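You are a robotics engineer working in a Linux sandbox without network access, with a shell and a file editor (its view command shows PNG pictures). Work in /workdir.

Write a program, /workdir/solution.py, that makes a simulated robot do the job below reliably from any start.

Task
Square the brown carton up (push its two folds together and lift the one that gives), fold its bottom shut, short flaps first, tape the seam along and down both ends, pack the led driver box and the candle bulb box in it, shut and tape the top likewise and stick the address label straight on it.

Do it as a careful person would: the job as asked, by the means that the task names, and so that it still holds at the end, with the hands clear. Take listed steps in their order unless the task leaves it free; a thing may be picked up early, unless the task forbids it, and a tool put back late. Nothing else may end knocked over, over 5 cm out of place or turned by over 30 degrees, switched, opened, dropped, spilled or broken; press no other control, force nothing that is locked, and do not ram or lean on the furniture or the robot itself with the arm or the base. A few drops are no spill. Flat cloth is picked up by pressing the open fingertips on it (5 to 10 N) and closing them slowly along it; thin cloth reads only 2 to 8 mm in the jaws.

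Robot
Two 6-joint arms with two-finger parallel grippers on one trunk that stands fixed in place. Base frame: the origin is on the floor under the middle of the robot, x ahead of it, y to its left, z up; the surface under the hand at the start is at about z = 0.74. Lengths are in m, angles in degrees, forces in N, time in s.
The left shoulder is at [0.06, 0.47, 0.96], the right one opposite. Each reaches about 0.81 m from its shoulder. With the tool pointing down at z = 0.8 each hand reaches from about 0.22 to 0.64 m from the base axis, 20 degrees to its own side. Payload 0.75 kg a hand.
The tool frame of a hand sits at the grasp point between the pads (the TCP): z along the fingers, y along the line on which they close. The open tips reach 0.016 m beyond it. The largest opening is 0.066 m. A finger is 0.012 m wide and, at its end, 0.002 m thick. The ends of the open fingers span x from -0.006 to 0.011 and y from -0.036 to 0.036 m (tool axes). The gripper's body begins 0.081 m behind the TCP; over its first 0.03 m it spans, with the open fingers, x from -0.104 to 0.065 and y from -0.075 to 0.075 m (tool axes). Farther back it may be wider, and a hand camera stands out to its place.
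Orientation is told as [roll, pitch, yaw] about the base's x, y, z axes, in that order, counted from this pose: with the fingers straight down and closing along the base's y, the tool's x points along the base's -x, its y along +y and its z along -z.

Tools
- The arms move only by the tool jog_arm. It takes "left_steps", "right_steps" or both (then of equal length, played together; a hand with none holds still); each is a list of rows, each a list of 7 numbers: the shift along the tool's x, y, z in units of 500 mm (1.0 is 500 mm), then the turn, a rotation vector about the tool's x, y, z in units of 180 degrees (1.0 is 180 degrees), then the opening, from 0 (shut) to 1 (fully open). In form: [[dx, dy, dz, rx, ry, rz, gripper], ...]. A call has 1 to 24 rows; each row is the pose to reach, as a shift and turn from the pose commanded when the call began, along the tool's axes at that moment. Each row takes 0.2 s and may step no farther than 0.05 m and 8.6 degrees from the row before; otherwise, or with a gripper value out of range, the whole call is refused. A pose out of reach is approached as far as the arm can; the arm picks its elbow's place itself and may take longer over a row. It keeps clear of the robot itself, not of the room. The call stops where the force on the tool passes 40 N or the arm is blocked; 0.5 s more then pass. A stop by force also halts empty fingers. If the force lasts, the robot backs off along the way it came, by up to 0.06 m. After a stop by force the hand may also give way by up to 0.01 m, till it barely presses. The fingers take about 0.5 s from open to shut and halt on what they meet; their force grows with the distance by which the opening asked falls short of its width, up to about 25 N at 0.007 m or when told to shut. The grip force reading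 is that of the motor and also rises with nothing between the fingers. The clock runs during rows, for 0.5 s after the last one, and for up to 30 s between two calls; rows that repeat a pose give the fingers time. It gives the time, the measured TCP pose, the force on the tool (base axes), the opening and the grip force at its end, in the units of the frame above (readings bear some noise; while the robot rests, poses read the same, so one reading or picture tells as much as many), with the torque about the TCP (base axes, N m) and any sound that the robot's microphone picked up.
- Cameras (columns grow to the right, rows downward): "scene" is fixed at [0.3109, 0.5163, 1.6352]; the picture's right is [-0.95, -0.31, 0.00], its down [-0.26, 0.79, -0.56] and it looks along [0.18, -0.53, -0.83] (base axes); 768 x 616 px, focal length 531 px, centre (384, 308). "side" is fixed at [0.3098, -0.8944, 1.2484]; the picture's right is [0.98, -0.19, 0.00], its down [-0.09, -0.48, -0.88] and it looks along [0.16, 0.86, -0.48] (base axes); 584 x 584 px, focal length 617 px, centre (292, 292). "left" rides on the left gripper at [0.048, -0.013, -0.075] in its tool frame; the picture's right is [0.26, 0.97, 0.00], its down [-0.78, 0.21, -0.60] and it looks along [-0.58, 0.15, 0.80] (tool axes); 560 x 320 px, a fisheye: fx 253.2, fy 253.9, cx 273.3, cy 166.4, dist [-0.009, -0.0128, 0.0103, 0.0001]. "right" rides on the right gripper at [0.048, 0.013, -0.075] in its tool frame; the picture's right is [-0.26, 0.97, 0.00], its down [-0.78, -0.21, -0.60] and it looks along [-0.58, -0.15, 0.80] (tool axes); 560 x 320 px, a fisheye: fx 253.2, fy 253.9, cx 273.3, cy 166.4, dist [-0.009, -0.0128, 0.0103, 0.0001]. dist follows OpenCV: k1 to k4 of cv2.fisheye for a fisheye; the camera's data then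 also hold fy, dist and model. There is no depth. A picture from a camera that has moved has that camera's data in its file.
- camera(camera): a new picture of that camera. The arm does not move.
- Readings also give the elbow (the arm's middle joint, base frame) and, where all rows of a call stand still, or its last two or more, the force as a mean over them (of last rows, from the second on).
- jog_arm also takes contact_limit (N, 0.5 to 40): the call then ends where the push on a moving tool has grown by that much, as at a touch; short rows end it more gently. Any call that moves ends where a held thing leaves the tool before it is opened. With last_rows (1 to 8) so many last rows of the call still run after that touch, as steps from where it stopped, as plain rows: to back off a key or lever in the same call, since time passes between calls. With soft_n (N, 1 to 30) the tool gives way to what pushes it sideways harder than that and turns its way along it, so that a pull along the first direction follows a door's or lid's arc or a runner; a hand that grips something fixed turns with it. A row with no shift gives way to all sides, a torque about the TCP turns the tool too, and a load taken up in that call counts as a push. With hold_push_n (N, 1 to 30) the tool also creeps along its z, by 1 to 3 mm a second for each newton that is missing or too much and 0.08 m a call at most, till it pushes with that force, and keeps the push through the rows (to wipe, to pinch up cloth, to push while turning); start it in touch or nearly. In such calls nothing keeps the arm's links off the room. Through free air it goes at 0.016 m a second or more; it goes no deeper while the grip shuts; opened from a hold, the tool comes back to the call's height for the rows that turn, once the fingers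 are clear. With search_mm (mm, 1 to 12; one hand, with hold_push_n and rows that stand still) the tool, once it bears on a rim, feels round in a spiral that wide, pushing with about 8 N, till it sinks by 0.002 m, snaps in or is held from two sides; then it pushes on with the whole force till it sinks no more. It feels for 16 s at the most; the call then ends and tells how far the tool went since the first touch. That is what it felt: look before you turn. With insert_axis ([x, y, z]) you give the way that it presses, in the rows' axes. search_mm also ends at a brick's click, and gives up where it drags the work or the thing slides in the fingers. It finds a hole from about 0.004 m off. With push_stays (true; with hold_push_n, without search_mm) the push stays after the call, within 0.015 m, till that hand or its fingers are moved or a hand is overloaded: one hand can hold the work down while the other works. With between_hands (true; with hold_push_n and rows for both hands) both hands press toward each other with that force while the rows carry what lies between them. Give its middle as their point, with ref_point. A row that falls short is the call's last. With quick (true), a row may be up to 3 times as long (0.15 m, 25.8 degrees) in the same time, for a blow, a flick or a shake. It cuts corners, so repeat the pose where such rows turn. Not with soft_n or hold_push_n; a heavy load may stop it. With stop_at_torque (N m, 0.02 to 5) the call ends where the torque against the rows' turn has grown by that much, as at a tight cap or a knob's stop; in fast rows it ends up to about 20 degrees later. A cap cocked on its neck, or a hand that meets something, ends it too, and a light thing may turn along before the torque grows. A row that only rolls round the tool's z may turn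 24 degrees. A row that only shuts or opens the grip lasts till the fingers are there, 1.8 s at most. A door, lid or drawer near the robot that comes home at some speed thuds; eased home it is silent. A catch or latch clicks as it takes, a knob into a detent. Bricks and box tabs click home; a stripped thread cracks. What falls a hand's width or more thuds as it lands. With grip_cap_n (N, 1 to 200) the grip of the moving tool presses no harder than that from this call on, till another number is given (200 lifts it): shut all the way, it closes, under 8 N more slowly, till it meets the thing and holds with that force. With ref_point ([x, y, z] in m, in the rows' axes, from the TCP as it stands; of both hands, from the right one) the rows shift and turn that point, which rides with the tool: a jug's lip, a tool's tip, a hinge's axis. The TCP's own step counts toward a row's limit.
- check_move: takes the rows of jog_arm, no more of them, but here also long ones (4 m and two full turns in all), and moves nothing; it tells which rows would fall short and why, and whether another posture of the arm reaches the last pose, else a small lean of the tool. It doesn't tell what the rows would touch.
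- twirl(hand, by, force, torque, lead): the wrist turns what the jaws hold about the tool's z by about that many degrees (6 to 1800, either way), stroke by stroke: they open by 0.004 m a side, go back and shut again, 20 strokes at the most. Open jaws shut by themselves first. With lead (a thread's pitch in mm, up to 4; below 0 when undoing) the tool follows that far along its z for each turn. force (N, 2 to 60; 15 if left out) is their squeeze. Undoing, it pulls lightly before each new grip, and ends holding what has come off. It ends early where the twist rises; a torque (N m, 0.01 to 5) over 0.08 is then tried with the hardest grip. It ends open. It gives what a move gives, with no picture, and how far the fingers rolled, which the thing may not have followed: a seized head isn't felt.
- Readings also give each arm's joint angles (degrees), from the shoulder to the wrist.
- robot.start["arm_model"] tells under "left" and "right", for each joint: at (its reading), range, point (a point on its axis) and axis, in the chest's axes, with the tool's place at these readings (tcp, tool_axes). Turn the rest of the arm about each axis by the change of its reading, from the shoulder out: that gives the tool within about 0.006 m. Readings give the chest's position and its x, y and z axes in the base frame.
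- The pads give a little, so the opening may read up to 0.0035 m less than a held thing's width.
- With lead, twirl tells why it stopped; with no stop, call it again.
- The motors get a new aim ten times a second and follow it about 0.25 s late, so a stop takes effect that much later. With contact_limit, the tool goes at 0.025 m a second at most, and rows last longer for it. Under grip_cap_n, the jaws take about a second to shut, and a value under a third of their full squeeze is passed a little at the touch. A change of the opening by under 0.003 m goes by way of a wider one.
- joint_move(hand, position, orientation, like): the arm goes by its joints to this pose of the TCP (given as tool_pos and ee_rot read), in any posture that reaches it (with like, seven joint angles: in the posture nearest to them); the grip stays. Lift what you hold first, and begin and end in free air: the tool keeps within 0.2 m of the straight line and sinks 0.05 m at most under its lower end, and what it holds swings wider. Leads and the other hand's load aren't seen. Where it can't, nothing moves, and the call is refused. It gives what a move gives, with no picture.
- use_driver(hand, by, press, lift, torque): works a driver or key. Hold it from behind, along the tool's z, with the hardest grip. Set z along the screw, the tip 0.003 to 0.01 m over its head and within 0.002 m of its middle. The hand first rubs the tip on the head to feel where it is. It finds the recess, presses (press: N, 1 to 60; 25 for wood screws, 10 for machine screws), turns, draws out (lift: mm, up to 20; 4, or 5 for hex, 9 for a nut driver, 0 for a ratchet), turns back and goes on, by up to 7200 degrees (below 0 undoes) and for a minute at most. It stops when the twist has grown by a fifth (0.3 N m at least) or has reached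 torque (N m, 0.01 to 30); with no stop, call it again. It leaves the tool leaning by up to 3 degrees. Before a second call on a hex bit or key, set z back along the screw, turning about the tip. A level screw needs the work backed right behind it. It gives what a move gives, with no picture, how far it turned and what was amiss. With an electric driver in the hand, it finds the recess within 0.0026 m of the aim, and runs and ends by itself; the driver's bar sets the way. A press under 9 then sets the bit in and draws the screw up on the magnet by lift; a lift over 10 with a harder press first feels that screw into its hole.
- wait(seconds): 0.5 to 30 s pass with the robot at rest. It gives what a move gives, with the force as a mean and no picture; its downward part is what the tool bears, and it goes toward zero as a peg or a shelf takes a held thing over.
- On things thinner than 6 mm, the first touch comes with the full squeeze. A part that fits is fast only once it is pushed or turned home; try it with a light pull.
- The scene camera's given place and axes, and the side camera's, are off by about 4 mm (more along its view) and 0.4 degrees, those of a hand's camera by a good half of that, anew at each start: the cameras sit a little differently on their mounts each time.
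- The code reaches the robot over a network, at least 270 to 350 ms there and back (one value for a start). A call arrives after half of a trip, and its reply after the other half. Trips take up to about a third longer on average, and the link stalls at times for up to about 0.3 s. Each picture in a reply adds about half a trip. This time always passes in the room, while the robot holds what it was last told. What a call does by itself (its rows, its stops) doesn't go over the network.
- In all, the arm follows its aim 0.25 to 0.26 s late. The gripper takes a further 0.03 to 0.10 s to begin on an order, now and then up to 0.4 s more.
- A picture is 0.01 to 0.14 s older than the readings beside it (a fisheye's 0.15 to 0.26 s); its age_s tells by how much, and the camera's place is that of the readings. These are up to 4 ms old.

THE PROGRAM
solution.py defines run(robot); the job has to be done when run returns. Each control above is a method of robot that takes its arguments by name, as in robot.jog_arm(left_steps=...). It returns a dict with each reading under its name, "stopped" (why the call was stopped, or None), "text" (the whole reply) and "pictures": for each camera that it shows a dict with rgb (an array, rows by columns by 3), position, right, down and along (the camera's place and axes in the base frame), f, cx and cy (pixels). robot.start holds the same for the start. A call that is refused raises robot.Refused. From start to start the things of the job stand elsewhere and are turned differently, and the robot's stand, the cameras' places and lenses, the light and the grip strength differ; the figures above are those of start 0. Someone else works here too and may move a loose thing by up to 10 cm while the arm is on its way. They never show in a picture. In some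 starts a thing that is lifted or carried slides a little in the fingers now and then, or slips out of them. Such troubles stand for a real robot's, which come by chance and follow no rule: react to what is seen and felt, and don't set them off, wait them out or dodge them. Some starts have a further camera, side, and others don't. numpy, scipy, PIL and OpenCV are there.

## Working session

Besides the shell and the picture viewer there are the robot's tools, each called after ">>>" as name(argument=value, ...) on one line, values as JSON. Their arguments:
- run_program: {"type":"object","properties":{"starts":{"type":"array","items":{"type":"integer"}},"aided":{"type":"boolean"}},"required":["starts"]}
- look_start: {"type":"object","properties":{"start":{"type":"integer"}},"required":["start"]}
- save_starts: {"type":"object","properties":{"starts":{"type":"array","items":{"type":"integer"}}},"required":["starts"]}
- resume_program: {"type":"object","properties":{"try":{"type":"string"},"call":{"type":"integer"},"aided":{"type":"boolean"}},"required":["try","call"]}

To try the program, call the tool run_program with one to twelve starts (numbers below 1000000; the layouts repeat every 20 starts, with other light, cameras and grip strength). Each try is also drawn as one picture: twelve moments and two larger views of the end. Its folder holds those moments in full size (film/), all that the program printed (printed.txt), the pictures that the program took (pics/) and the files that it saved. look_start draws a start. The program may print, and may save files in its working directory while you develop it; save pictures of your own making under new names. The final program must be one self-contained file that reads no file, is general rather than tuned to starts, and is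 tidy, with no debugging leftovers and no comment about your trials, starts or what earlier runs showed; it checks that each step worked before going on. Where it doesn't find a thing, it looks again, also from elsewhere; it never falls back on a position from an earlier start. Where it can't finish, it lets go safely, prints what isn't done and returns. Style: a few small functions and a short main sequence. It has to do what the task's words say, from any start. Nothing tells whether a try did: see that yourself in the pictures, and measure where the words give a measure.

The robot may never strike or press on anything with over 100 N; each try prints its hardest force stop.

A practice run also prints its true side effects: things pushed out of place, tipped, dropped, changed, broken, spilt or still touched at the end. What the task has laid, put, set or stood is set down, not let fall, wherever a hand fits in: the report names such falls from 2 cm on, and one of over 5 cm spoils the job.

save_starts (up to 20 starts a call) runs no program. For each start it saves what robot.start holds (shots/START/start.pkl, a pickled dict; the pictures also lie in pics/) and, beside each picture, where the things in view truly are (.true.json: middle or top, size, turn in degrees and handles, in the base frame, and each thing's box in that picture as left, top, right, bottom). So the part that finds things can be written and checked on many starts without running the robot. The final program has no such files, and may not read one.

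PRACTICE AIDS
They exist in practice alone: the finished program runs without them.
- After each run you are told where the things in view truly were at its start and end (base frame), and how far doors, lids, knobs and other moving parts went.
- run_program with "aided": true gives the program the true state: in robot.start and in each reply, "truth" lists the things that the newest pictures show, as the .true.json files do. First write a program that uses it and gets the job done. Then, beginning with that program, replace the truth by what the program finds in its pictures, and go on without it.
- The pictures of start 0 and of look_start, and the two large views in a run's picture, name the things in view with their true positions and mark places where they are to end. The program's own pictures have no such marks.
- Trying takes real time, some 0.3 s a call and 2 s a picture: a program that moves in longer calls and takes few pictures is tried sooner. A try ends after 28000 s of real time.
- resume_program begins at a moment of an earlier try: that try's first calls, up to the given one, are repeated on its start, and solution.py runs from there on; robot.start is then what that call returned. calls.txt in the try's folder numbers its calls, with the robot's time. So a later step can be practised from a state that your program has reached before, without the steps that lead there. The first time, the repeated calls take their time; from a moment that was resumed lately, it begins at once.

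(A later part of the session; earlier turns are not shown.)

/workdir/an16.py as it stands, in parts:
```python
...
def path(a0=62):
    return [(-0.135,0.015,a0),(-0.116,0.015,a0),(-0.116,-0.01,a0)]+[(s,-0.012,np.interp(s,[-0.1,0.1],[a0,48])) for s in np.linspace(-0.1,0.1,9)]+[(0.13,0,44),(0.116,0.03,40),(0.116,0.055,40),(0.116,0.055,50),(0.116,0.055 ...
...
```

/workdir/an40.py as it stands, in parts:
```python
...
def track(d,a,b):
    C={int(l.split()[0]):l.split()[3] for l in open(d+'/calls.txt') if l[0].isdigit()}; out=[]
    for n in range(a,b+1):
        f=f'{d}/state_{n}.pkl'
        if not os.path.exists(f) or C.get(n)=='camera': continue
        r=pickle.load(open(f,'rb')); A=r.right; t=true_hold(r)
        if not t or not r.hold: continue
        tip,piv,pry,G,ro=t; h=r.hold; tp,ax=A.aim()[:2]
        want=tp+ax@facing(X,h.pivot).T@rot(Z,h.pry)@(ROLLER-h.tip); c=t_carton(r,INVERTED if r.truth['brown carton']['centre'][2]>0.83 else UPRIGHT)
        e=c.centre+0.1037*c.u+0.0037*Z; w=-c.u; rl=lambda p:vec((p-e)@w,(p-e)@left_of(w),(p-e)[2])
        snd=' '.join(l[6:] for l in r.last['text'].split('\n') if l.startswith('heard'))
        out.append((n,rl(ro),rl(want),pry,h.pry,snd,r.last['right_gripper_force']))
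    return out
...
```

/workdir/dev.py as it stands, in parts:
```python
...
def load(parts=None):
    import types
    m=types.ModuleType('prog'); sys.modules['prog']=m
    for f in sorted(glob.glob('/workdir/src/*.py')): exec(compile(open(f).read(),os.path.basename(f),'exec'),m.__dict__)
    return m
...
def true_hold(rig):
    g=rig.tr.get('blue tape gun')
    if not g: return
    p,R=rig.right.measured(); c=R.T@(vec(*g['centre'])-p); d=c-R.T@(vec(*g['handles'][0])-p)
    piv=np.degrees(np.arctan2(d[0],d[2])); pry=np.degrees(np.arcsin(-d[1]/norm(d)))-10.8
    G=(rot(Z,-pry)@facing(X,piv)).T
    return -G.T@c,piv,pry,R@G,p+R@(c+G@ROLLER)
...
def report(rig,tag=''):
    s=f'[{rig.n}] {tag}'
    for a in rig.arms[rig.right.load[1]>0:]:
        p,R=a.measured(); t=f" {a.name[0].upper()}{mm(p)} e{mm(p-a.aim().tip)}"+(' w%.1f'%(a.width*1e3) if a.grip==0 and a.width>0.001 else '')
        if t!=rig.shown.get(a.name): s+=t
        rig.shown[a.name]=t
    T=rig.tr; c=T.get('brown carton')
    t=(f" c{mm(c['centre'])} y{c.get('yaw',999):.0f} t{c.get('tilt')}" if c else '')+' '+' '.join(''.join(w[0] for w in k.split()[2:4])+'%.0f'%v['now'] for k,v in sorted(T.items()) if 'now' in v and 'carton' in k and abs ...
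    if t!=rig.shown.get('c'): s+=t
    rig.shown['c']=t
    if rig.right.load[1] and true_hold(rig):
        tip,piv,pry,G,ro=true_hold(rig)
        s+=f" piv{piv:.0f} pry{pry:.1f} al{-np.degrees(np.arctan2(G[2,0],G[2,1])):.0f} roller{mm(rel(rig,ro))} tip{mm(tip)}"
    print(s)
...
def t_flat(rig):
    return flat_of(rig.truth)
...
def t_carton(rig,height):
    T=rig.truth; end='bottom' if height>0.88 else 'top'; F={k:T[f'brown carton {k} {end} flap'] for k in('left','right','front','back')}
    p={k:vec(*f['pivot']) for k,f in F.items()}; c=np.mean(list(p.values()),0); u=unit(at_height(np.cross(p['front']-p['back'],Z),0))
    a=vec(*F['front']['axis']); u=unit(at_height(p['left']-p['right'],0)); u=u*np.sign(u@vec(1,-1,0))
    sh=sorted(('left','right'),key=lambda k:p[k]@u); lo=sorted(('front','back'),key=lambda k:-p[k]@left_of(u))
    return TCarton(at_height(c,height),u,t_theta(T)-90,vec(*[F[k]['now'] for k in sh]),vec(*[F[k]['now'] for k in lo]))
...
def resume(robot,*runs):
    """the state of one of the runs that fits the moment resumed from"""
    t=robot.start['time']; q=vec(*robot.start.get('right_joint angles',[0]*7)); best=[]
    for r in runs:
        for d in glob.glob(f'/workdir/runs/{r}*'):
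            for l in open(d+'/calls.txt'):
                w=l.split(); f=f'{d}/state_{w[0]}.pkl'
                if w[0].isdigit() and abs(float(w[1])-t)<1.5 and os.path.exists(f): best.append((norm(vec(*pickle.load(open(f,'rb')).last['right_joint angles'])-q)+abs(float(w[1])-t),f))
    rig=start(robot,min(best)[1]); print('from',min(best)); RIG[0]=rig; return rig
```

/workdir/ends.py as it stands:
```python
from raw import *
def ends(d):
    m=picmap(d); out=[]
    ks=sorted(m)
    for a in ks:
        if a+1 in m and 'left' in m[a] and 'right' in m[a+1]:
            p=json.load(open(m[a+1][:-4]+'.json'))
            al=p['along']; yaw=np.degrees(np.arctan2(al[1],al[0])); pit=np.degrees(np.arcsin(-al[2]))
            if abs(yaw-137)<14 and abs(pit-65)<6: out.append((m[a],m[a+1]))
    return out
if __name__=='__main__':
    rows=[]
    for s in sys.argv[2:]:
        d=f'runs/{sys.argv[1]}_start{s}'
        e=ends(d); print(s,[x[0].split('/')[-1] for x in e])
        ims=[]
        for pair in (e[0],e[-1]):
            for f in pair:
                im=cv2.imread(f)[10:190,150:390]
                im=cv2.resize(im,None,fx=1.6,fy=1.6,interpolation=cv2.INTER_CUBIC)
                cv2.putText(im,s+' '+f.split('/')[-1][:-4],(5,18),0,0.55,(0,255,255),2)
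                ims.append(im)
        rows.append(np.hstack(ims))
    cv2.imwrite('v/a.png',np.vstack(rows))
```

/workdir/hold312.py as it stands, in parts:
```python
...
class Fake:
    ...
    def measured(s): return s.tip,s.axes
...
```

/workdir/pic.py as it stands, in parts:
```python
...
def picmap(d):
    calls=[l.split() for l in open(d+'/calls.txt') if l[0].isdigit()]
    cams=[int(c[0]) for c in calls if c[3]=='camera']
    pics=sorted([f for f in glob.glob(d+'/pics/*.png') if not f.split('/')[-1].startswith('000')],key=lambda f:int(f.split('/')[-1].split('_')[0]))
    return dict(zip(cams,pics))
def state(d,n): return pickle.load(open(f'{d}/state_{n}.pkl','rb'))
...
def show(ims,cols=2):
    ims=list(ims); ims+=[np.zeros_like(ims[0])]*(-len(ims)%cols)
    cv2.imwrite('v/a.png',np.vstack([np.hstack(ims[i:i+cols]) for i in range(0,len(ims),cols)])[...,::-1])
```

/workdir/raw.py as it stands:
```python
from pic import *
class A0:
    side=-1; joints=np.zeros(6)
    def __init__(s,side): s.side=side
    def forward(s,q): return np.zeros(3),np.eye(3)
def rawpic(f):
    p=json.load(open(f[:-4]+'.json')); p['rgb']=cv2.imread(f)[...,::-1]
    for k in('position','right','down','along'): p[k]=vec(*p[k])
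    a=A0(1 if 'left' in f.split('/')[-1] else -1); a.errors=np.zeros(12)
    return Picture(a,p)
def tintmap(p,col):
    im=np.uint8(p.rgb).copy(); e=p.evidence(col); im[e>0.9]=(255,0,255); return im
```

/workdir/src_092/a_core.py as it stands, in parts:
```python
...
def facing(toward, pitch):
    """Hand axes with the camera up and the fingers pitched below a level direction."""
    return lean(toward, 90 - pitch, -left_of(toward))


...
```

```bash
cd /workdir; grep -v "see \|confirm\|heard" runs/109_start312/log.txt | tail -50 | cut -c1-220
```

```text
[0] == 0 look over the table  t=0
  anchor 2 left
  anchor 3 right
[32] calibrate fit 0.98 true [457, 298, 110] err [-3, -4, 0]
[42] == 1 make room at the led driver box  t=102
[62] == 2 make room at the candle bulb box  t=161
[82] == 3 bring the carton between the hands  t=209
  STOPPED 109 jog_arm stopped in row 3 (left hand): the force on the tool passed its limit at 40 N (the readings are from after the stop); the commanded
bring the carton between the hands: stopped in row 3 (left hand): the force on the tool passed its limit at 40 N (the readings are from after the stop); the commanded pose is now the measured one
  anchor 117 left
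[165] == 4 look at it closely  t=430
[193] calibrate fit 0.94 true [418, 52, -91] err [-2, 0, -1]
[193] == 5 square it up and stand it bottom up  t=517
    gap 15
[256] == 6 fold the short bottom flaps  t=668
[272] == 7 fold the long bottom flaps  t=704
[284] == 8 tape the bottom  t=735
[305] hold [-45 -17 -15] 39 R[529 -409 1023] e[-2 0 -5] w21.6 c[354 -116 861] y-25 t90 bb91 fb91 ft6 lb113 lw87 rb102 piv39 pry-0.4 al91 roller[702 -443 966] tip[-40 -17 -17]
[308] hold [-46 -17 -14] 39 R[474 -72 1125] e[0 2 -5] w21.6 piv39 pry1.0 al67 roller[500 -111 943] tip[-43 -16 -19]
[323] hold [-46 -17 -15] 39 R[364 -22 1098] e[-5 -1 -1] w21.6 c[355 -114 861] y-25 t90 bb91 fb91 lb106 lw87 rb102 piv39 pry1.7 al57 roller[419 -73 926] tip[-43 -16 -18]
    tints [31 33 34 34 35 36 37 36 36 38] [40 39 38 38] [22 21 21 20]
[357] == 9 turn the carton over  t=908
    gap 3
[375] == 10 spread the top flaps  t=959
[389] == 11 pack the led driver box  t=997
    share 0.22
[414] == 12 pack the candle bulb box  t=1063
    share 0.15
[439] == 13 fold the top flaps  t=1128
[473] == 14 turn the carton for taping  t=1209
    gap 2
[486] == 15 tape the top  t=1242
[509] hold [-43 -17 -15] 39 R[529 -411 1023] e[-2 1 -5] w21.6 c[362 -115 792] y155 t90 bb90 bt90 fb90 ft90 lb90 lt90 rb90 rt94 piv40 pry-0.6 al91 roller[700 -448 971] tip[-38 -17 -18]
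[512] hold [-43 -17 -15] 39 R[473 -72 1058] e[-2 2 -2] w21.6 piv40 pry0.2 al68 roller[497 -108 878] tip[-41 -16 -19]
[527] hold [-45 -17 -14] 40 R[367 -23 1027] e[-4 0 -1] w21.6 c[362 -115 792] y155 t90 bb90 bt90 ft90 lb90 lt90 lw87 rb90 rt94 piv39 pry1.3 al57 roller[422 -72 857] tip[-41 -16 -18]
    tints [34 35 36 36 37 37 36 36 35 39] [41 40 40 31] [22 22 20 20]
DONE t=1442
```

```bash
cd /workdir && python3 ro.py 109_start312 320 340; python3 ro.py 109_start312 524 545; grep -n "def place_flat" -B45 -A25 src/c_carton.py; python3 sh.py 109_start312 84 112 l
```

```text
321 ro[64 7 10] aim[51 -1 13] piv39/39 pry1.5/4.0 al57 w21.6 g32 c[387 -51]-25 L[91 91]
322 ro[65 7 10] aim[51 -1 13] piv39/39 pry1.7/4.0 al57 w21.6 g33 c[387 -50]-25 L[91 91]
324 ro[109 1 10] aim[101 -3 12] piv39/39 pry3.1/4.0 al52 w21.9 g33 c[387 -50]-25 L[91 91] rip
325 ro[160 1 11] aim[151 -5 12] piv40/39 pry3.4/5.5 al49 w21.9 g33 c[388 -50]-25 L[91 91] rip
326 ro[194 -3 10] aim[184 -6 13] piv39/39 pry2.9/5.5 al47 w21.9 g33 c[388 -50]-25 L[91 91] rip
327 ro[202 -2 11] aim[194 -7 14] piv40/39 pry3.0/2.5 al42 w21.9 g34 c[388 -50]-25 L[91 91]
328 ro[234 -3 13] aim[228 -9 16] piv40/39 pry0.0/0.0 al33 w21.6 g32 c[388 -50]-25 L[91 91]
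329 ro[232 -1 -16] aim[231 -8 -18] piv40/39 pry0.3/-1.8 al25 w21.6 g32 c[388 -50]-25 L[91 91]
330 ro[220 0 -16] aim[221 -8 -18] piv40/39 pry-1.3/-3.5 al24 w21.9 g33 c[388 -50]-25 L[91 91] rip
331 ro[220 1 -10] aim[221 -8 -11] piv40/39 pry-1.8/-3.5 al25 w21.9 g32 c[388 -50]-25 L[91 91]
332 ro[220 0 -23] aim[221 -8 -27] piv40/39 pry-2.2/-3.5 al25 w21.9 g33 c[388 -50]-25 L[91 91] rip
333 ro[220 0 -39] aim[221 -8 -44] piv40/39 pry-2.2/-4.0 al25 w21.9 g33 c[388 -50]-25 L[91 91]
334 ro[220 -1 -41] aim[221 -8 -42] piv39/39 pry-2.6/-4.5 al38 w21.9 g33 c[388 -50]-25 L[91 91] rip
335 ro[220 -3 -42] aim[221 -8 -42] piv40/39 pry-2.5/-4.0 al42 w21.9 g33 c[388 -50]-25 L[91 91]
336 ro[219 -1 -41] aim[221 -8 -42] piv40/39 pry-2.1/-4.0 al46 w21.9 g33 c[388 -50]-25 L[91 91]
337 ro[221 -1 -42] aim[221 -8 -42] piv40/39 pry-2.5/-4.0 al50 w21.9 g33 c[388 -50]-25 L[91 91] snap
338 ro[238 -3 36] aim[239 -9 40] piv40/39 pry-2.7/-4.0 al53 w21.9 g33 c[388 -50]-25 L[91 91]
339 ro[238 -4 70] aim[239 -9 70] piv39/39 pry-2.4/-4.0 al53 w21.9 g33 c[388 -50]-25 L[91 91]
340 ro[236 80 69] aim[232 77 70] piv40/39 pry-3.0/-4.0 al53 w21.9 g33 c[388 -49]-25 L[91 91]
525 ro[64 7 9] aim[52 1 13] piv39/39 pry1.3/4.0 al57 w21.6 g33 c[390 -49]-25 L[90 90]
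526 ro[64 7 9] aim[52 1 13] piv39/39 pry1.3/4.0 al57 w21.6 g32 c[390 -49]-25 L[90 90]
528 ro[112 5 10] aim[102 0 12] piv40/40 pry2.3/4.0 al52 w21.9 g33 c[390 -49]-25 L[90 90] rip, rip
529 ro[167 -1 9] aim[152 -1 12] piv40/40 pry2.1/6.0 al51 w21.9 g33 c[390 -49]-25 L[90 90] rip
530 ro[198 -1 9] aim[185 -2 13] piv40/40 pry2.4/5.5 al48 w21.9 g33 c[390 -49]-25 L[90 90] rip
531 ro[211 -1 8] aim[196 -2 14] piv40/40 pry0.7/2.5 al45 w21.9 g32 c[390 -49]-25 L[90 90]
532 ro[235 -1 16] aim[230 -3 16] piv40/40 pry0.3/0.0 al32 w21.6 g33 c[390 -49]-25 L[90 90]
533 ro[233 1 -13] aim[232 -3 -18] piv40/40 pry0.9/-1.8 al24 w21.6 g32 c[390 -49]-25 L[90 90]
534 ro[221 0 -11] aim[222 -3 -18] piv40/40 pry-1.0/-3.5 al24 w21.9 g33 c[390 -49]-25 L[90 90] rip
535 ro[222 3 -9] aim[222 -3 -11] piv40/40 pry-2.6/-4.0 al25 w21.9 g33 c[390 -49]-25 L[90 90]
536 ro[216 4 1] aim[222 -3 -27] piv41/40 pry-1.3/-5.5 al20 w21.9 g33 c[390 -49]-25 L[90 90] rip
537 ro[216 3 1] aim[222 -3 -44] piv42/40 pry0.0/-7.0 al16 w21.6 g32 c[390 -49]-25 L[90 90]
538 ro[216 4 1] aim[222 -3 -42] piv43/40 pry0.9/-6.5 al29 w21.6 g32 c[390 -49]-25 L[90 90]
539 ro[221 8 -39] aim[222 -3 -42] piv42/40 pry-1.8/-4.0 al42 w21.9 g33 c[390 -49]-25 L[90 90] rip
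540 ro[220 6 -39] aim[222 -3 -42] piv41/40 pry-1.5/-4.0 al45 w21.9 g33 c[390 -49]-25 L[90 90]
541 ro[222 9 -39] aim[222 -3 -42] piv42/40 pry-1.7/-4.0 al49 w21.9 g33 c[390 -49]-25 L[90 90] snap
542 ro[238 6 42] aim[240 -3 40] piv41/40 pry-1.7/-4.0 al52 w21.9 g33 c[390 -49]-25 L[90 90]
543 ro[237 4 142] aim[240 -3 138] piv41/40 pry-1.8/-4.0 al52 w21.9 g33 c[390 -49]-25 L[90 90]
544 ro[235 91 139] aim[233 82 138] piv41/40 pry-1.9/-4.0 al52 w21.9 g33 c[390 -49]-25 L[90 90]
545 ro[234 92 139] aim[233 82 138] piv41/40 pry-2.0/-4.0 al52 w21.9 g33 c[390 -49]-25 L[90 90]
12-    points = [p + 0.009 * Z for p in (start, *goals)]
13-    axes = reach_down(rig.left, points, heading(70))
14-    rig.approach(rig.left, Aim(points[0] + 0.07 * Z, axes, 0), Aim(points[0] + 0.015 * Z))
15-    rig.go(rig.left, Aim(points[0], force=-5 * Z), *map(Aim, points[1:]), step=0.015, hold=1)
16-    rig.shift(rig.left, 0.07 * Z)
17-
18-
19-def push_track(flat, corner, angle):
20-    """Contact points, push directions and centres while a push near a corner turns the flat carton."""
21-    track, centre, n = [], flat.centre, 1 + int(abs(angle) / 4)
22-    for i in range(n + 1):
23-        u = rot(Z, angle * i / n) @ flat.u
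24-        push = corner * np.sign(angle) * left_of(u)
25-        track.append((centre + corner * 0.145 * u - 0.121 * push, push, centre))
26-        centre = centre + push * 0.08 * np.radians(abs(angle) / n)
27-    return track
28-
29-
30-def turning_plan(rig, flat, angle):
31-    """The corner to push and the shift that gives the flat carton and the hand room for the turn."""
32-    plans = []
33-    for corner in (1, -1):
34-        track = push_track(flat, corner, angle)
35-        shift = vec(max(0.43, rig.edge + 0.16), 0.24, TABLE) - (track[0][2] + track[-1][2]) / 2
36-        xs = [(point - 0.03 * push + shift)[0] for point, push, _ in track]
37-        extra = max(0.28 - min(xs), 0) - max(max(xs) - 0.63, 0)
38-        plans.append((abs(extra), corner, shift + extra * X))
39-    return min(plans)[1:]
40-
41-
42-def turn_flat(rig, flat, angle):
43-    """Turns the flat carton by about that angle with a push on its edge."""
44-    angle = np.clip(angle - 2 * np.sign(angle), -60, 60) / 1.1
45-    corner, shift = turning_plan(rig, flat, angle)
46-    if norm(shift) > 0.03:
47-        drag_flat(rig, flat.centre, flat.centre + shift)
48-        return
49-    track = [(point - 0.010 * push + 0.004 * Z, push) for point, push, _ in push_track(flat, corner, angle)]
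50-    axes = reach_down(rig.left, [point - 0.03 * push for point, push in track], heading(70))
51-    first, last = track[0][0] - 0.022 * track[0][1], track[-1][0] - 0.012 * track[-1][1]
52-    rig.approach(rig.left, Aim(first + 0.07 * Z, axes, 0), Aim(first))
53-    rig.go(rig.left, *[Aim(point) for point, _ in track], Aim(last), step=0.015)
54-    rig.shift(rig.left, 0.07 * Z)
55-
56-
57:def place_flat(rig):
58-    """Brings the flat carton between the hands, the fold that gives on the right."""
59-    goal = vec(np.clip(rig.edge + 0.1, 0.365, 0.41), 0.04, TABLE)
60-    for _ in range(24):
61-        flat = find_flat(rig, [rig.left])
62-        angle = wrap(-90 - yaw_of(flat.u))
63-        near = norm(flat.centre - goal) < 0.06
64-        if abs(angle) > (12 if near else 6):
65-            turn_flat(rig, flat, angle)
66-        elif norm(flat.centre - goal) > 0.02:
67-            drag_flat(rig, flat.centre, vec(goal[0], flat.centre[1], TABLE), goal)
68-        else:
69-            return
70-    raise Trouble("the flat carton does not go to its place")
71-
72-
73-def chisel(tube):
74-    """The left hand as a stop at the fold that stays on the table."""
75-    return Aim(tube.centre - 0.101 * tube.u + 0.003 * Z, lean(tube.u, 42, -tube.u), 0)
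76-
77-
78-def on_wall(tube, angle, along, out=0.0):
79-    """A point on the lying tube's right wall when that stands at the given angle."""
80-    up, normal = tube.u * cos(angle) + Z * sin(angle), tube.u * sin(angle) - Z * cos(angle)
81-    return tube.centre + 0.1 * tube.u + 0.0037 * Z + along * up + out * normal
82-
85 l[455 293 820] e[0 -1 1] L438 F[-7 3 2] w0 q[23 26 99 4 54 6] c[411 280]-69 [0 0][0 0]
86 l[456 294 767] e[1 -1 3] L433 F[2 -1 3] w0 q[23 32 100 3 46 5]
87 l[441 226 754] e[12 12 5] L450 F[-5 8 16] w0 q[32 36 96 3 46 16] c[399 212]-71 [0 0][0 0]
88 l[431 214 820] e[1 1 1] L456 F[-1 0 -5] w0 q[33 28 94 3 56 16] c[394 210]-71 [0 0][0 0]
90 l[374 443 1020] e[-2 1 -1] L344 F[6 3 1] w66 q[-25 -15 123 49 73 83]
92 l[337 36 815] e[-1 -2 1] L444 F[-3 7 3] w0 q[60 29 98 -12 33 54]
93 l[335 37 747] e[-3 -1 3] L439 F[-3 4 8] w0 q[60 37 99 -17 24 59]
95 l[588 98 747] e[1 2 3] L565 F[-14 10 4] w0 q[34 59 54 4 44 16] c[472 222]-18 [0 0][0 0]
96 l[588 97 815] e[1 1 1] L569 F[0 0 -6] w0 q[34 53 52 4 51 16]
97 l[358 373 1020] e[0 1 -1] L317 F[7 0 1] w66 q[-10 -22 129 50 63 94]
100 l[487 264 822] e[2 -1 3] L478 F[-8 4 1] w0 q[24 32 88 4 59 7]
101 l[485 265 767] e[0 -1 3] L472 F[1 -1 3] w0 q[24 38 89 3 52 7]
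102 l[443 212 755] e[11 8 6] L458 F[6 -1 6] w0 q[33 37 94 3 47 17] c[432 167]-18 [0 0][0 0]
103 l[432 203 818] e[-1 -1 -1] L464 F[0 0 -5] w0 q[34 30 92 3 57 17] c[429 166]-18 [0 0][0 0]
105 l[405 414 1019] e[-1 0 -3] L358 F[7 2 1] w66 q[-17 -11 119 50 67 88]
108 l[531 18 815] e[-1 -2 1] L561 F[-10 10 3] w0 q[43 52 56 -1 45 28]
109 l[528 16 747] e[0 0 0] L559 F[5 -5 -2] w0 q[44 58 57 -1 38 29]
110 l[532 18 752] e[4 1 5] L559 F[11 -10 -4] w53 q[43 58 57 -1 38 29]
111 l[518 28 807] e[3 1 13] L541 F[11 -10 -4] w53 q[44 48 65 -1 39 29]
112 l[513 33 1074] e[-1 6 14] L570 F[0 0 -5] w53 q[44 29 51 0 60 27]
```

```bash
cd /workdir && cat > corner.py <<'E'
from dev import *
for d in sorted(sum([glob.glob(f'runs/{r}_*') for r in sys.argv[1:]],[])):
    C={int(l.split()[0]):l.split()[3] for l in open(d+'/calls.txt') if l[0].isdigit()}
    if not os.path.exists(d+'/log.txt'): continue
    holds=[int(l[1:l.index(']')]) for l in open(d+'/log.txt') if '] hold ' in l]
    for h in holds:
        out=[]; ok=False
        for n in range(h+1,h+22):
            f=f'{d}/state_{n}.pkl'
            if not os.path.exists(f) or C.get(n,'jog_arm')=='camera': continue
            r=pickle.load(open(f,'rb')); a=r.right; t=true_hold(r)
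            if not t or not r.hold: break
            tip,piv,pry,G,ro=t; hd=r.hold
            try: c=t_carton(r,INVERTED if r.truth['brown carton']['centre'][2]>0.83 else UPRIGHT)
            except Exception: break
            e=c.centre-0.1037*c.u+0.0037*Z; w=-c.u; rl=lambda p:vec((p-e)@w,(p-e)[2])
            tp,ax=a.aim()[:2]; want=rl(tp+ax@facing(X,hd.pivot).T@rot(Z,hd.pry)@(ROLLER-hd.tip))
            tp,ax=a.measured(); got=rl(tp+ax@facing(X,hd.pivot).T@rot(Z,hd.pry)@(ROLLER-hd.tip))
            if n==h+1 and not -0.12<want[0]<-0.09: break
            al=-np.degrees(np.arctan2(G[2,0],G[2,1]))
            if want[1]<0 and al<35 and len(out)<6: out.append('%3d,%3d(%3d/%3d)'%(*np.round(1000*rl(ro)),round(1000*want[1]),round(1000*got[1])))
        if out: print(d[5:],h,' '.join(out))
E
python3 corner.py 089 096 109
```

```text
089_start24 265  17,-15(-18/-20)  13,-20(-18/-19)  12,-19(-11/-12)  13,-32(-27/-28)  12,-46(-44/-43)
089_start24 471  20,-12(-18/-19)  14,-21(-18/-19)  14,-18(-11/-12)  14,-29(-27/-27)  13,-42(-44/-41)
089_start29 279  21,-14(-18/-19)  12,-17(-18/-21)  13,-14(-11/-14)  13,-26(-27/-26)  13,-40(-44/-43)
089_start29 484  22,-15(-18/-19)  14,-19(-18/-21)  14,-16(-11/-14)  14,-28(-27/-25)  13,-46(-44/-44)
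089_start32 292  24,-17(-18/-20)  13,-21(-18/-21)  12,-13(-11/-14)  12,-23(-27/-25)  13,-43(-44/-44)
089_start32 555  25,-18(-18/-19)  13,-21(-18/-20)  14,-18(-11/-14)  15,-26(-27/-25)  15,-38(-44/-40) -708,-77(-144/-148)
089_start32 637  26,-14(-18/-20)  13,-19(-18/-20)  14,-14(-11/-13)  13,-18(-27/-25)  14,-37(-44/-42)
089_start34 285  20,-18(-18/-19)  12,-29(-18/-21)  13,-23(-11/-16)  13,-34(-27/-27)  13,-50(-44/-44)
089_start34 489  17,-16(-18/-19)  12,-23(-18/-20)  14,-24(-11/-13)  12,-31(-27/-27)  13,-49(-44/-43)
089_start40 252  19,-14(-18/-20)  12,-18(-18/-20)  13,-16(-11/-15)  12,-30(-27/-28)  13,-44(-44/-45)
089_start40 456  20,-14(-18/-19)  14,-14(-18/-17)  13,-14(-11/-14)  13,-26(-27/-25)  13,-40(-44/-43)
089_start41 269  22,-16(-18/-19)  13,-19(-18/-18)  12,-13(-11/-13)  13,-29(-27/-26)  13,-46(-44/-44)
089_start41 510  22,-16(-18/-19)  13,-20(-18/-18)  13,-15(-11/-11)  14,-29(-27/-26)  13,-45(-44/-42)
089_start43 283  21,-16(-18/-19)  13,-25(-18/-19)  12,-20(-11/-13)  12,-28(-27/-26)  13,-46(-44/-43)
089_start43 488  20,-16(-18/-20)  13,-25(-18/-18)  13,-20(-11/-14)  14,-31(-27/-25)  13,-46(-44/-45)
089_start47 286  21,-18(-18/-20)  13,-19(-18/-20)  14,-17(-11/-15)  13,-31(-27/-27)  13,-45(-44/-43)
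089_start47 522  24,-17(-18/-20)  13,-18(-18/-21)  14,-13(-11/-14)  14,-26(-27/-27)  13,-42(-44/-44)
089_start55 255  18,-12(-18/-18)  13,-13(-18/-17)  14,-14(-11/-11)  12,-28(-27/-26)  12,-39(-44/-41)
089_start55 460  19,-13(-18/-19)  14,-19(-18/-20)  13,-19(-11/-14)  14,-32(-27/-26)  13,-46(-44/-43)
089_start56 240  19,-16(-18/-21)  13,-28(-18/-20)  13,-22(-11/-14)  12,-31(-27/-27)  13,-49(-44/-42) -685,-146(-212/-212)
089_start56 472  21,-17(-18/-20)  13,-24(-18/-17)  13,-18(-11/-13)  13,-31(-27/-27)  12,-46(-44/-43) -689,-78(-150/-150)
089_start57 291  24,-17(-18/-19)  12,-22(-18/-19)  12,-16(-11/-12)  12,-29(-27/-25)  13,-45(-44/-42)
089_start57 496  21,-13(-18/-19)  13,-16(-18/-17)  13,-15(-11/-13)  15,-26(-27/-23)  14,-44(-44/-43)
089_start59 258  21,-18(-18/-21)  13,-14(-18/-17)  14,-17(-11/-15)  13,-26(-27/-26)  13,-44(-44/-45)
089_start59 464  21,-16(-18/-19)  14,-17(-18/-18)  13,-12(-11/-11)  14,-26(-27/-27)  13,-42(-44/-44)
096_start102 247  22,-18(-18/-20)  13,-22(-18/-20)  13,-14(-11/-10)  12,-28(-27/-27)  12,-48(-44/-46)
096_start102 453  23,-17(-18/-19)  14,-20(-18/-19)  13,-14(-11/-12)  13,-27(-27/-25)  13,-43(-44/-42)
096_start104 278  18,-16(-18/-19)  13,-20(-18/-20)  12,-16(-11/-12)  13,-33(-27/-27)  12,-47(-44/-44) -612,-146(-216/-218)
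096_start104 482  20,-14(-18/-19)  13,-18(-18/-20)  14,-15(-11/-14)  13,-29(-27/-27)  14,-44(-44/-44) -605,-78(-146/-149)
096_start109 279  25,-17(-18/-20)  14,-19(-18/-21)  13,-15(-11/-15)  13,-28(-27/-26)  13,-42(-44/-44)
096_start109 516  25,-17(-18/-19)  13,-19(-18/-20)  13,-12(-11/-13)  13,-25(-27/-25)  14,-45(-44/-44) -614,-78(-141/-143)
096_start110 311  25,-25(-18/-19)  12,-25(-18/-18)  13,-21(-11/-13)  12,-33(-27/-26)  13,-48(-44/-43)
096_start110 519  25,-21(-18/-20)  13,-22(-18/-20)  14,-18(-11/-14)  13,-29(-27/-26)  13,-44(-44/-43)
096_start111 252  21,-13(-18/-18)  13,-17(-18/-20)  12,-14(-11/-14)  12,-26(-27/-27)  13,-42(-44/-44)
096_start111 490  23,-14(-18/-19)  14,-17(-18/-20)  13,-16(-11/-15)  14,-28(-27/-27)  13,-43(-44/-42)
096_start209 279  21,-13(-18/-19)  13,-26(-18/-20)  14,-20(-11/-16)  12,-27(-27/-27)  13,-42(-44/-43)
096_start209 522  22,-10(-18/-17)  13,-19(-18/-17)  13, -9(-11/-12)  14,-24(-27/-25)  14,-39(-44/-42) -624,-78(-149/-146)
096_start218 261  19,-24(-18/-20)  14,-28(-18/-19)  13,-27(-11/-12)  12,-40(-27/-28)  12,-54(-44/-44)
096_start218 468  19,-17(-18/-19)  14,-22(-18/-21)  14,-23(-11/-15)  13,-30(-27/-26)  13,-46(-44/-43)
096_start226 292  20,-17(-18/-20)  12,-27(-18/-19)  13,-22(-11/-15)  13,-31(-27/-27)  13,-48(-44/-44)
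096_start226 496  20,-17(-18/-19)  14,-23(-18/-16)  13,-19(-11/-12)  13,-31(-27/-25)  13,-48(-44/-43)
096_start230 272  25,-21(-18/-20)  14,-24(-18/-19)  13,-15(-11/-12)  14,-28(-27/-27)  13,-44(-44/-44)
096_start230 480  23,-22(-18/-20)  13,-23(-18/-22)  13,-17(-11/-15)  14,-31(-27/-27)  13,-49(-44/-47)
096_start235 256  18,-15(-18/-21)  12,-19(-18/-20)  11,-19(-11/-12)  13,-32(-27/-29)  12,-44(-44/-44)
096_start235 460  17,-13(-18/-20)  15,-18(-18/-19)  14,-16(-11/-13)  13,-29(-27/-27)  14,-44(-44/-43) -693,-77(-147/-148)
096_start263 252  22,-16(-18/-19)  13,-16(-18/-18)  14,-17(-11/-12)  13,-30(-27/-25)  12,-43(-44/-44)
096_start263 457  24,-16(-18/-20)  14,-21(-18/-20)  14,-15(-11/-13)  13,-24(-27/-24)  14,-44(-44/-44)
096_start288 247  25,-16(-18/-20)  13,-17(-18/-19)  12, -7(-11/-10)  14,-23(-27/-24)  13,-39(-44/-43)
096_start288 462  27,-15(-18/-18)  13,-17(-18/-18)  12, -3(-11/ -7)   8,  2(-27/ -9)   8,  2(-44/-20)   8,  1(-42/-16)
109_start312 323  25,-16(-18/-22)  13,-16(-18/-22)  12,-10(-11/-15)  13,-23(-27/-26)  12,-39(-44/-44)
109_start312 527  26,-13(-18/-20)  13,-11(-18/-19)  15, -9(-11/-13)   9,  1(-27/-11)   9,  1(-44/-21)   9,  1(-42/-18)
```

```bash
cd /workdir && python3 - <<'E'
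from ends import *
ims=[]
for run,i,t in (('096_start218',0,'top -27'),('089_start34',0,'top -23'),('096_start110',0,'top -21'),('096_start288',0,'top -7'),('109_start312',0,'top -10'),('096_start288',1,'caught'),('109_start312',1,'caught'),('106_start312',1,'failed')):
    f=ends('runs/'+run)[i][0]
    im=cv2.imread(f)[70:180,190:340]
    im=cv2.resize(im,None,fx=2.6,fy=2.6,interpolation=cv2.INTER_CUBIC)
    cv2.putText(im,run+' '+t,(5,18),0,0.55,(255,0,0),2); ims.append(im[...,::-1])
show(ims,4)
E
grep -n "0.011" old_d_tape.py src_092/d_tape.py; ls -d src_* ; ls *.md notes* 2>/dev/null
```

```text
old_d_tape.py:144:    roll(rig, grasp, far, way, (0.006, 0.016, 62, 2, 1), (0.012, 0.011, 61, 6, 1.5, -6), (0.09, 0.011, 58, 9, 1.5, -7),
old_d_tape.py:148:    roll(rig, grasp, near, way, (-0.06, 0.011, 50, 10, 1.5, -6), (-0.01, 0.011, 44, 9, 1, -5), step=0.01)
src_092/d_tape.py:179:    for up in (-0.011, -0.027, -0.044):
src_087
src_088
src_089
src_090
src_091
src_092
```

View /workdir/v/a.png

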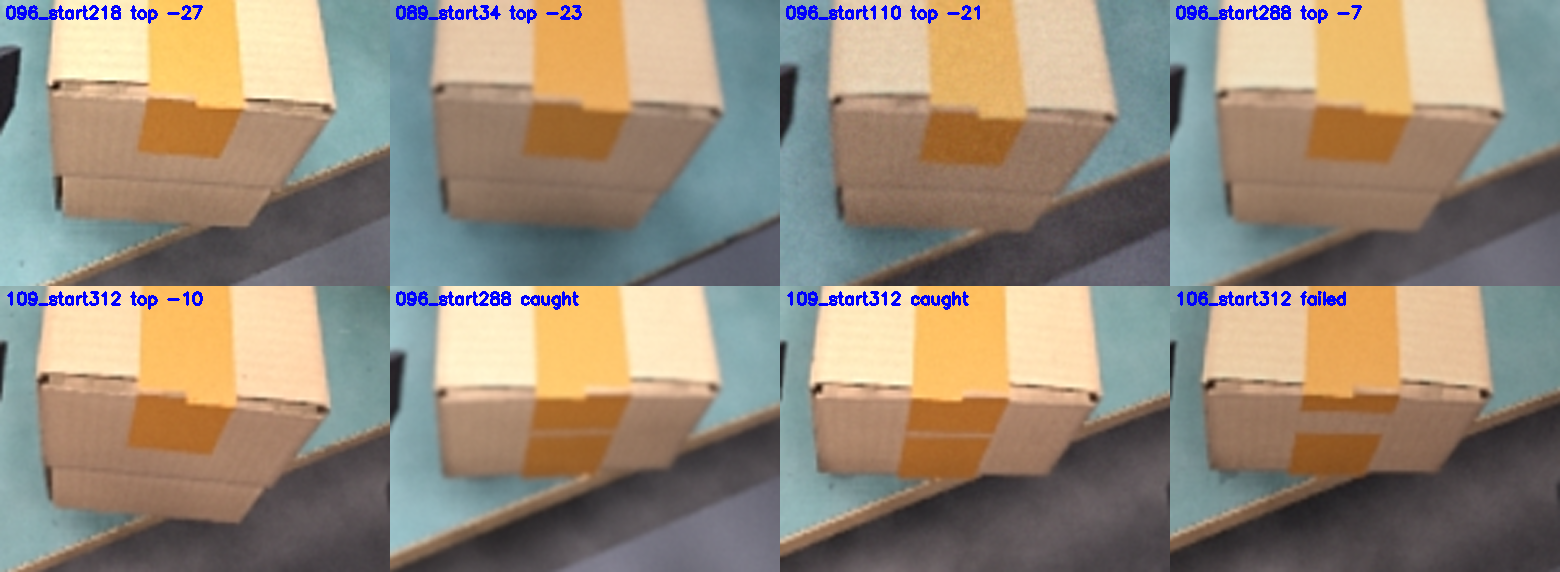

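```bash
cd /workdir && grep -n "^\[\(8[2-9]\|9[0-9]\|1[0-6][0-9]\)\]" runs/109_start312/log.txt | cut -c1-150; sed -n 1,12p src/c_carton.py; python3 - <<'E'
from raw import *
d='runs/109_start312'
for n in (105,107,108,109,110):
    if os.path.exists(f'{d}/state_{n}.pkl'):
        r=state(d,n); print(n,r.last['text'][:700].replace('\n',' | ')); t=t_flat(r); print(t, r.left.aim().tip, r.left.measured()[0], r.left.errors.round(1))
m=picmap(d); ks=[k for k in m if 100<k<122]; print(ks)
show([cv2.imread(m[k])[...,::-1] for k in ks])
E
```

```text
25:[82] see candle fit 0.85 true [439, -386, -89] err [2, 2, -1]
26:[82] == 3 bring the carton between the hands  t=209
27:[84] see carton fit 0.93 true [457, 298, 110] err [-2, -3, 0]
28:[91] see carton fit 0.98 true [440, 226, 109] err [-3, -2, 0]
29:[98] see carton fit 0.99 true [487, 267, 162] err [-2, -2, -1]
30:[106] see carton fit 0.95 true [444, 212, 162] err [-1, -1, 0]
34:[118] see carton fit 0.94 true [444, 212, 162] err [-2, -2, -1]
35:[126] see carton fit 0.98 true [439, 288, -147] err [-2, -2, 0]
36:[133] see carton fit 0.95 true [438, 230, -145] err [-4, 1, 0]
37:[141] see carton fit 0.99 true [387, 263, -97] err [-3, -1, 0]
38:[148] see carton fit 0.98 true [460, 236, -97] err [-4, -1, 0]
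39:[155] see carton fit 1.00 true [456, 236, -93] err [-3, -2, 0]
40:[163] see carton fit 0.94 true [418, 52, -91] err [-6, -1, -1]
41:[165] see carton fit 0.94 true [418, 52, -91] err [-5, -3, -1]
42:[165] == 4 look at it closely  t=430


# ---------------------------------------------------------------- squaring the carton up

def pair(pose):
    """The aims of the left and the right hand from pose(-1) and pose(1)."""
    return pose(-1), pose(1)


def drag_flat(rig, start, *goals):
    """Drags the flat carton with the left fingertips pressed on its middle."""
    points = [p + 0.009 * Z for p in (start, *goals)]
105 time: 273.0 | left_tool_pos: [0.4082, 0.4289, 1.0365] | left_ee_rot: [2.0, 46.9, 124.1] | left_ft_force: [6.8, 1.5, 0.8] | left_ft_torque: [0.13, 0.0, 0.04] | left_grip_width: 0.0659 | left_gripper_force: 0.0 | left_joint angles: [-17.0, -11.3, 0.0, 119.4, 50.1, 67.4, 87.7] | left_elbow: [0.0599, 0.4699, 1.266] | right_tool_pos: [0.3855, -0.4807, 0.9741] | right_ee_rot: [2.2, 45.1, -117.8] | right_ft_force: [0.9, 0.3, -0.8] | right_ft_torque: [-0.01, 0.01, 0.01] | right_grip_width: 0.0656 | right_gripper_force: 0.1 | right_joint angles: [-27.6, -6.5, 0.0, 126.4, 50.1, 67.2, 67.5] | right_elbow: [0.082, -0.4821, 1.2649] | left joints allow a turn about the tool's z of: [260.0, -80.0] | chest position: [0.0, -0.0, 0.96] | chest ax
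Thing(centre=array([0.4437, 0.2123, 0.74  ]), u=array([-0.9511,  0.309 ,  0.    ])) [0.4063 0.4137 1.0217] [0.4049 0.4139 1.0192] [ 1.5  0.2 -0.6 -3.6  1.7 -1.4 -1.2  1.6  1.8 -0.2 -0.  -0. ]
108 time: 281.8 | left_tool_pos: [0.5329, 0.0261, 0.8298] | left_ee_rot: [-12.9, -24.0, -12.9] | left_ft_force: [-10.4, 9.7, 2.6] | left_ft_torque: [0.03, 0.2, 0.02] | left_grip_width: 0.0 | left_gripper_force: 25.9 | left_joint angles: [43.3, 51.6, 0.0, 56.2, -0.6, 45.1, 27.9] | left_elbow: [0.2579, 0.283, 1.1002] | right_tool_pos: [0.3855, -0.4807, 0.9743] | right_ee_rot: [2.2, 45.1, -117.8] | right_ft_force: [0.6, 1.3, 0.0] | right_ft_torque: [0.02, -0.01, 0.0] | right_grip_width: 0.0656 | right_gripper_force: 0.0 | right_joint angles: [-27.6, -6.5, 0.0, 126.4, 50.1, 67.2, 67.5] | right_elbow: [0.082, -0.4821, 1.2649] | left joints allow a turn about the tool's z of: [200.0, -140.0] | chest position: [0.0, -0.0, 0.96] | chest axe
Thing(centre=array([0.4437, 0.2123, 0.74  ]), u=array([-0.9511,  0.309 ,  0.    ])) [0.5323 0.0205 0.814 ] [0.5312 0.0182 0.8154] [ 1.5  0.2 -0.6 -3.6  1.7 -1.4 -1.2  1.6  1.8 -0.2 -0.  -0. ]
109 time: 283.5 | left_tool_pos: [0.5307, 0.0246, 0.763] | left_ee_rot: [-12.6, -23.9, -12.8] | left_ft_force: [5.4, -5.4, -1.9] | left_ft_torque: [-0.14, -0.11, -0.04] | left_grip_width: 0.0 | left_gripper_force: 0.0 | left_joint angles: [43.7, 58.1, 0.0, 57.0, -1.4, 38.2, 29.0] | left_elbow: [0.2671, 0.2719, 1.0681] | right_tool_pos: [0.3855, -0.4807, 0.9743] | right_ee_rot: [2.3, 45.1, -117.8] | right_ft_force: [-0.7, -1.1, -0.6] | right_ft_torque: [0.0, 0.01, 0.02] | right_grip_width: 0.0656 | right_gripper_force: 0.0 | right_joint angles: [-27.6, -6.5, 0.0, 126.4, 50.2, 67.2, 67.5] | right_elbow: [0.082, -0.4821, 1.2649] | left joints allow a turn about the tool's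 z of: [200.0, -140.0] | chest position: [0.0, -0.0, 0.96] | ches
Thing(centre=array([0.4437, 0.2123, 0.74  ]), u=array([-0.9511,  0.309 ,  0.    ])) [0.5277 0.0161 0.7475] [0.5277 0.0161 0.7475] [ 1.5  0.2 -0.6 -3.6  1.7 -1.4 -1.2  1.6  1.8 -0.2 -0.  -0. ]
110 time: 284.9 | left_tool_pos: [0.5346, 0.0267, 0.7672] | left_ee_rot: [-13.0, -24.2, -12.4] | left_ft_force: [10.7, -9.8, -4.3] | left_mean force: [8.8, -9.38, -4.66] | left_ft_torque: [0.1, 0.07, 0.0] | left_grip_width: 0.0529 | left_gripper_force: 0.0 | left_joint angles: [43.3, 57.7, 0.0, 57.0, -1.1, 38.1, 28.7] | left_elbow: [0.2678, 0.2739, 1.07] | right_tool_pos: [0.3855, -0.4807, 0.9743] | right_ee_rot: [2.3, 45.1, -117.8] | right_ft_force: [1.0, -0.3, -0.3] | right_mean force: [0.39, -0.37, -0.12] | right_ft_torque: [0.0, 0.0, 0.01] | right_grip_width: 0.0656 | right_gripper_force: 0.0 | right_joint angles: [-27.6, -6.5, 0.0, 126.4, 50.2, 67.2, 67.5] | right_elbow: [0.082, -0.4821, 1.2649] | left joints allow a turn about
Thing(centre=array([0.4437, 0.2123, 0.74  ]), u=array([-0.9511,  0.309 ,  0.    ])) [0.5277 0.0161 0.7475] [0.5316 0.0176 0.7521] [ 1.5  0.2 -0.6 -3.6  1.7 -1.4 -1.2  1.6  1.8 -0.2 -0.  -0. ]
[106, 118]
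```

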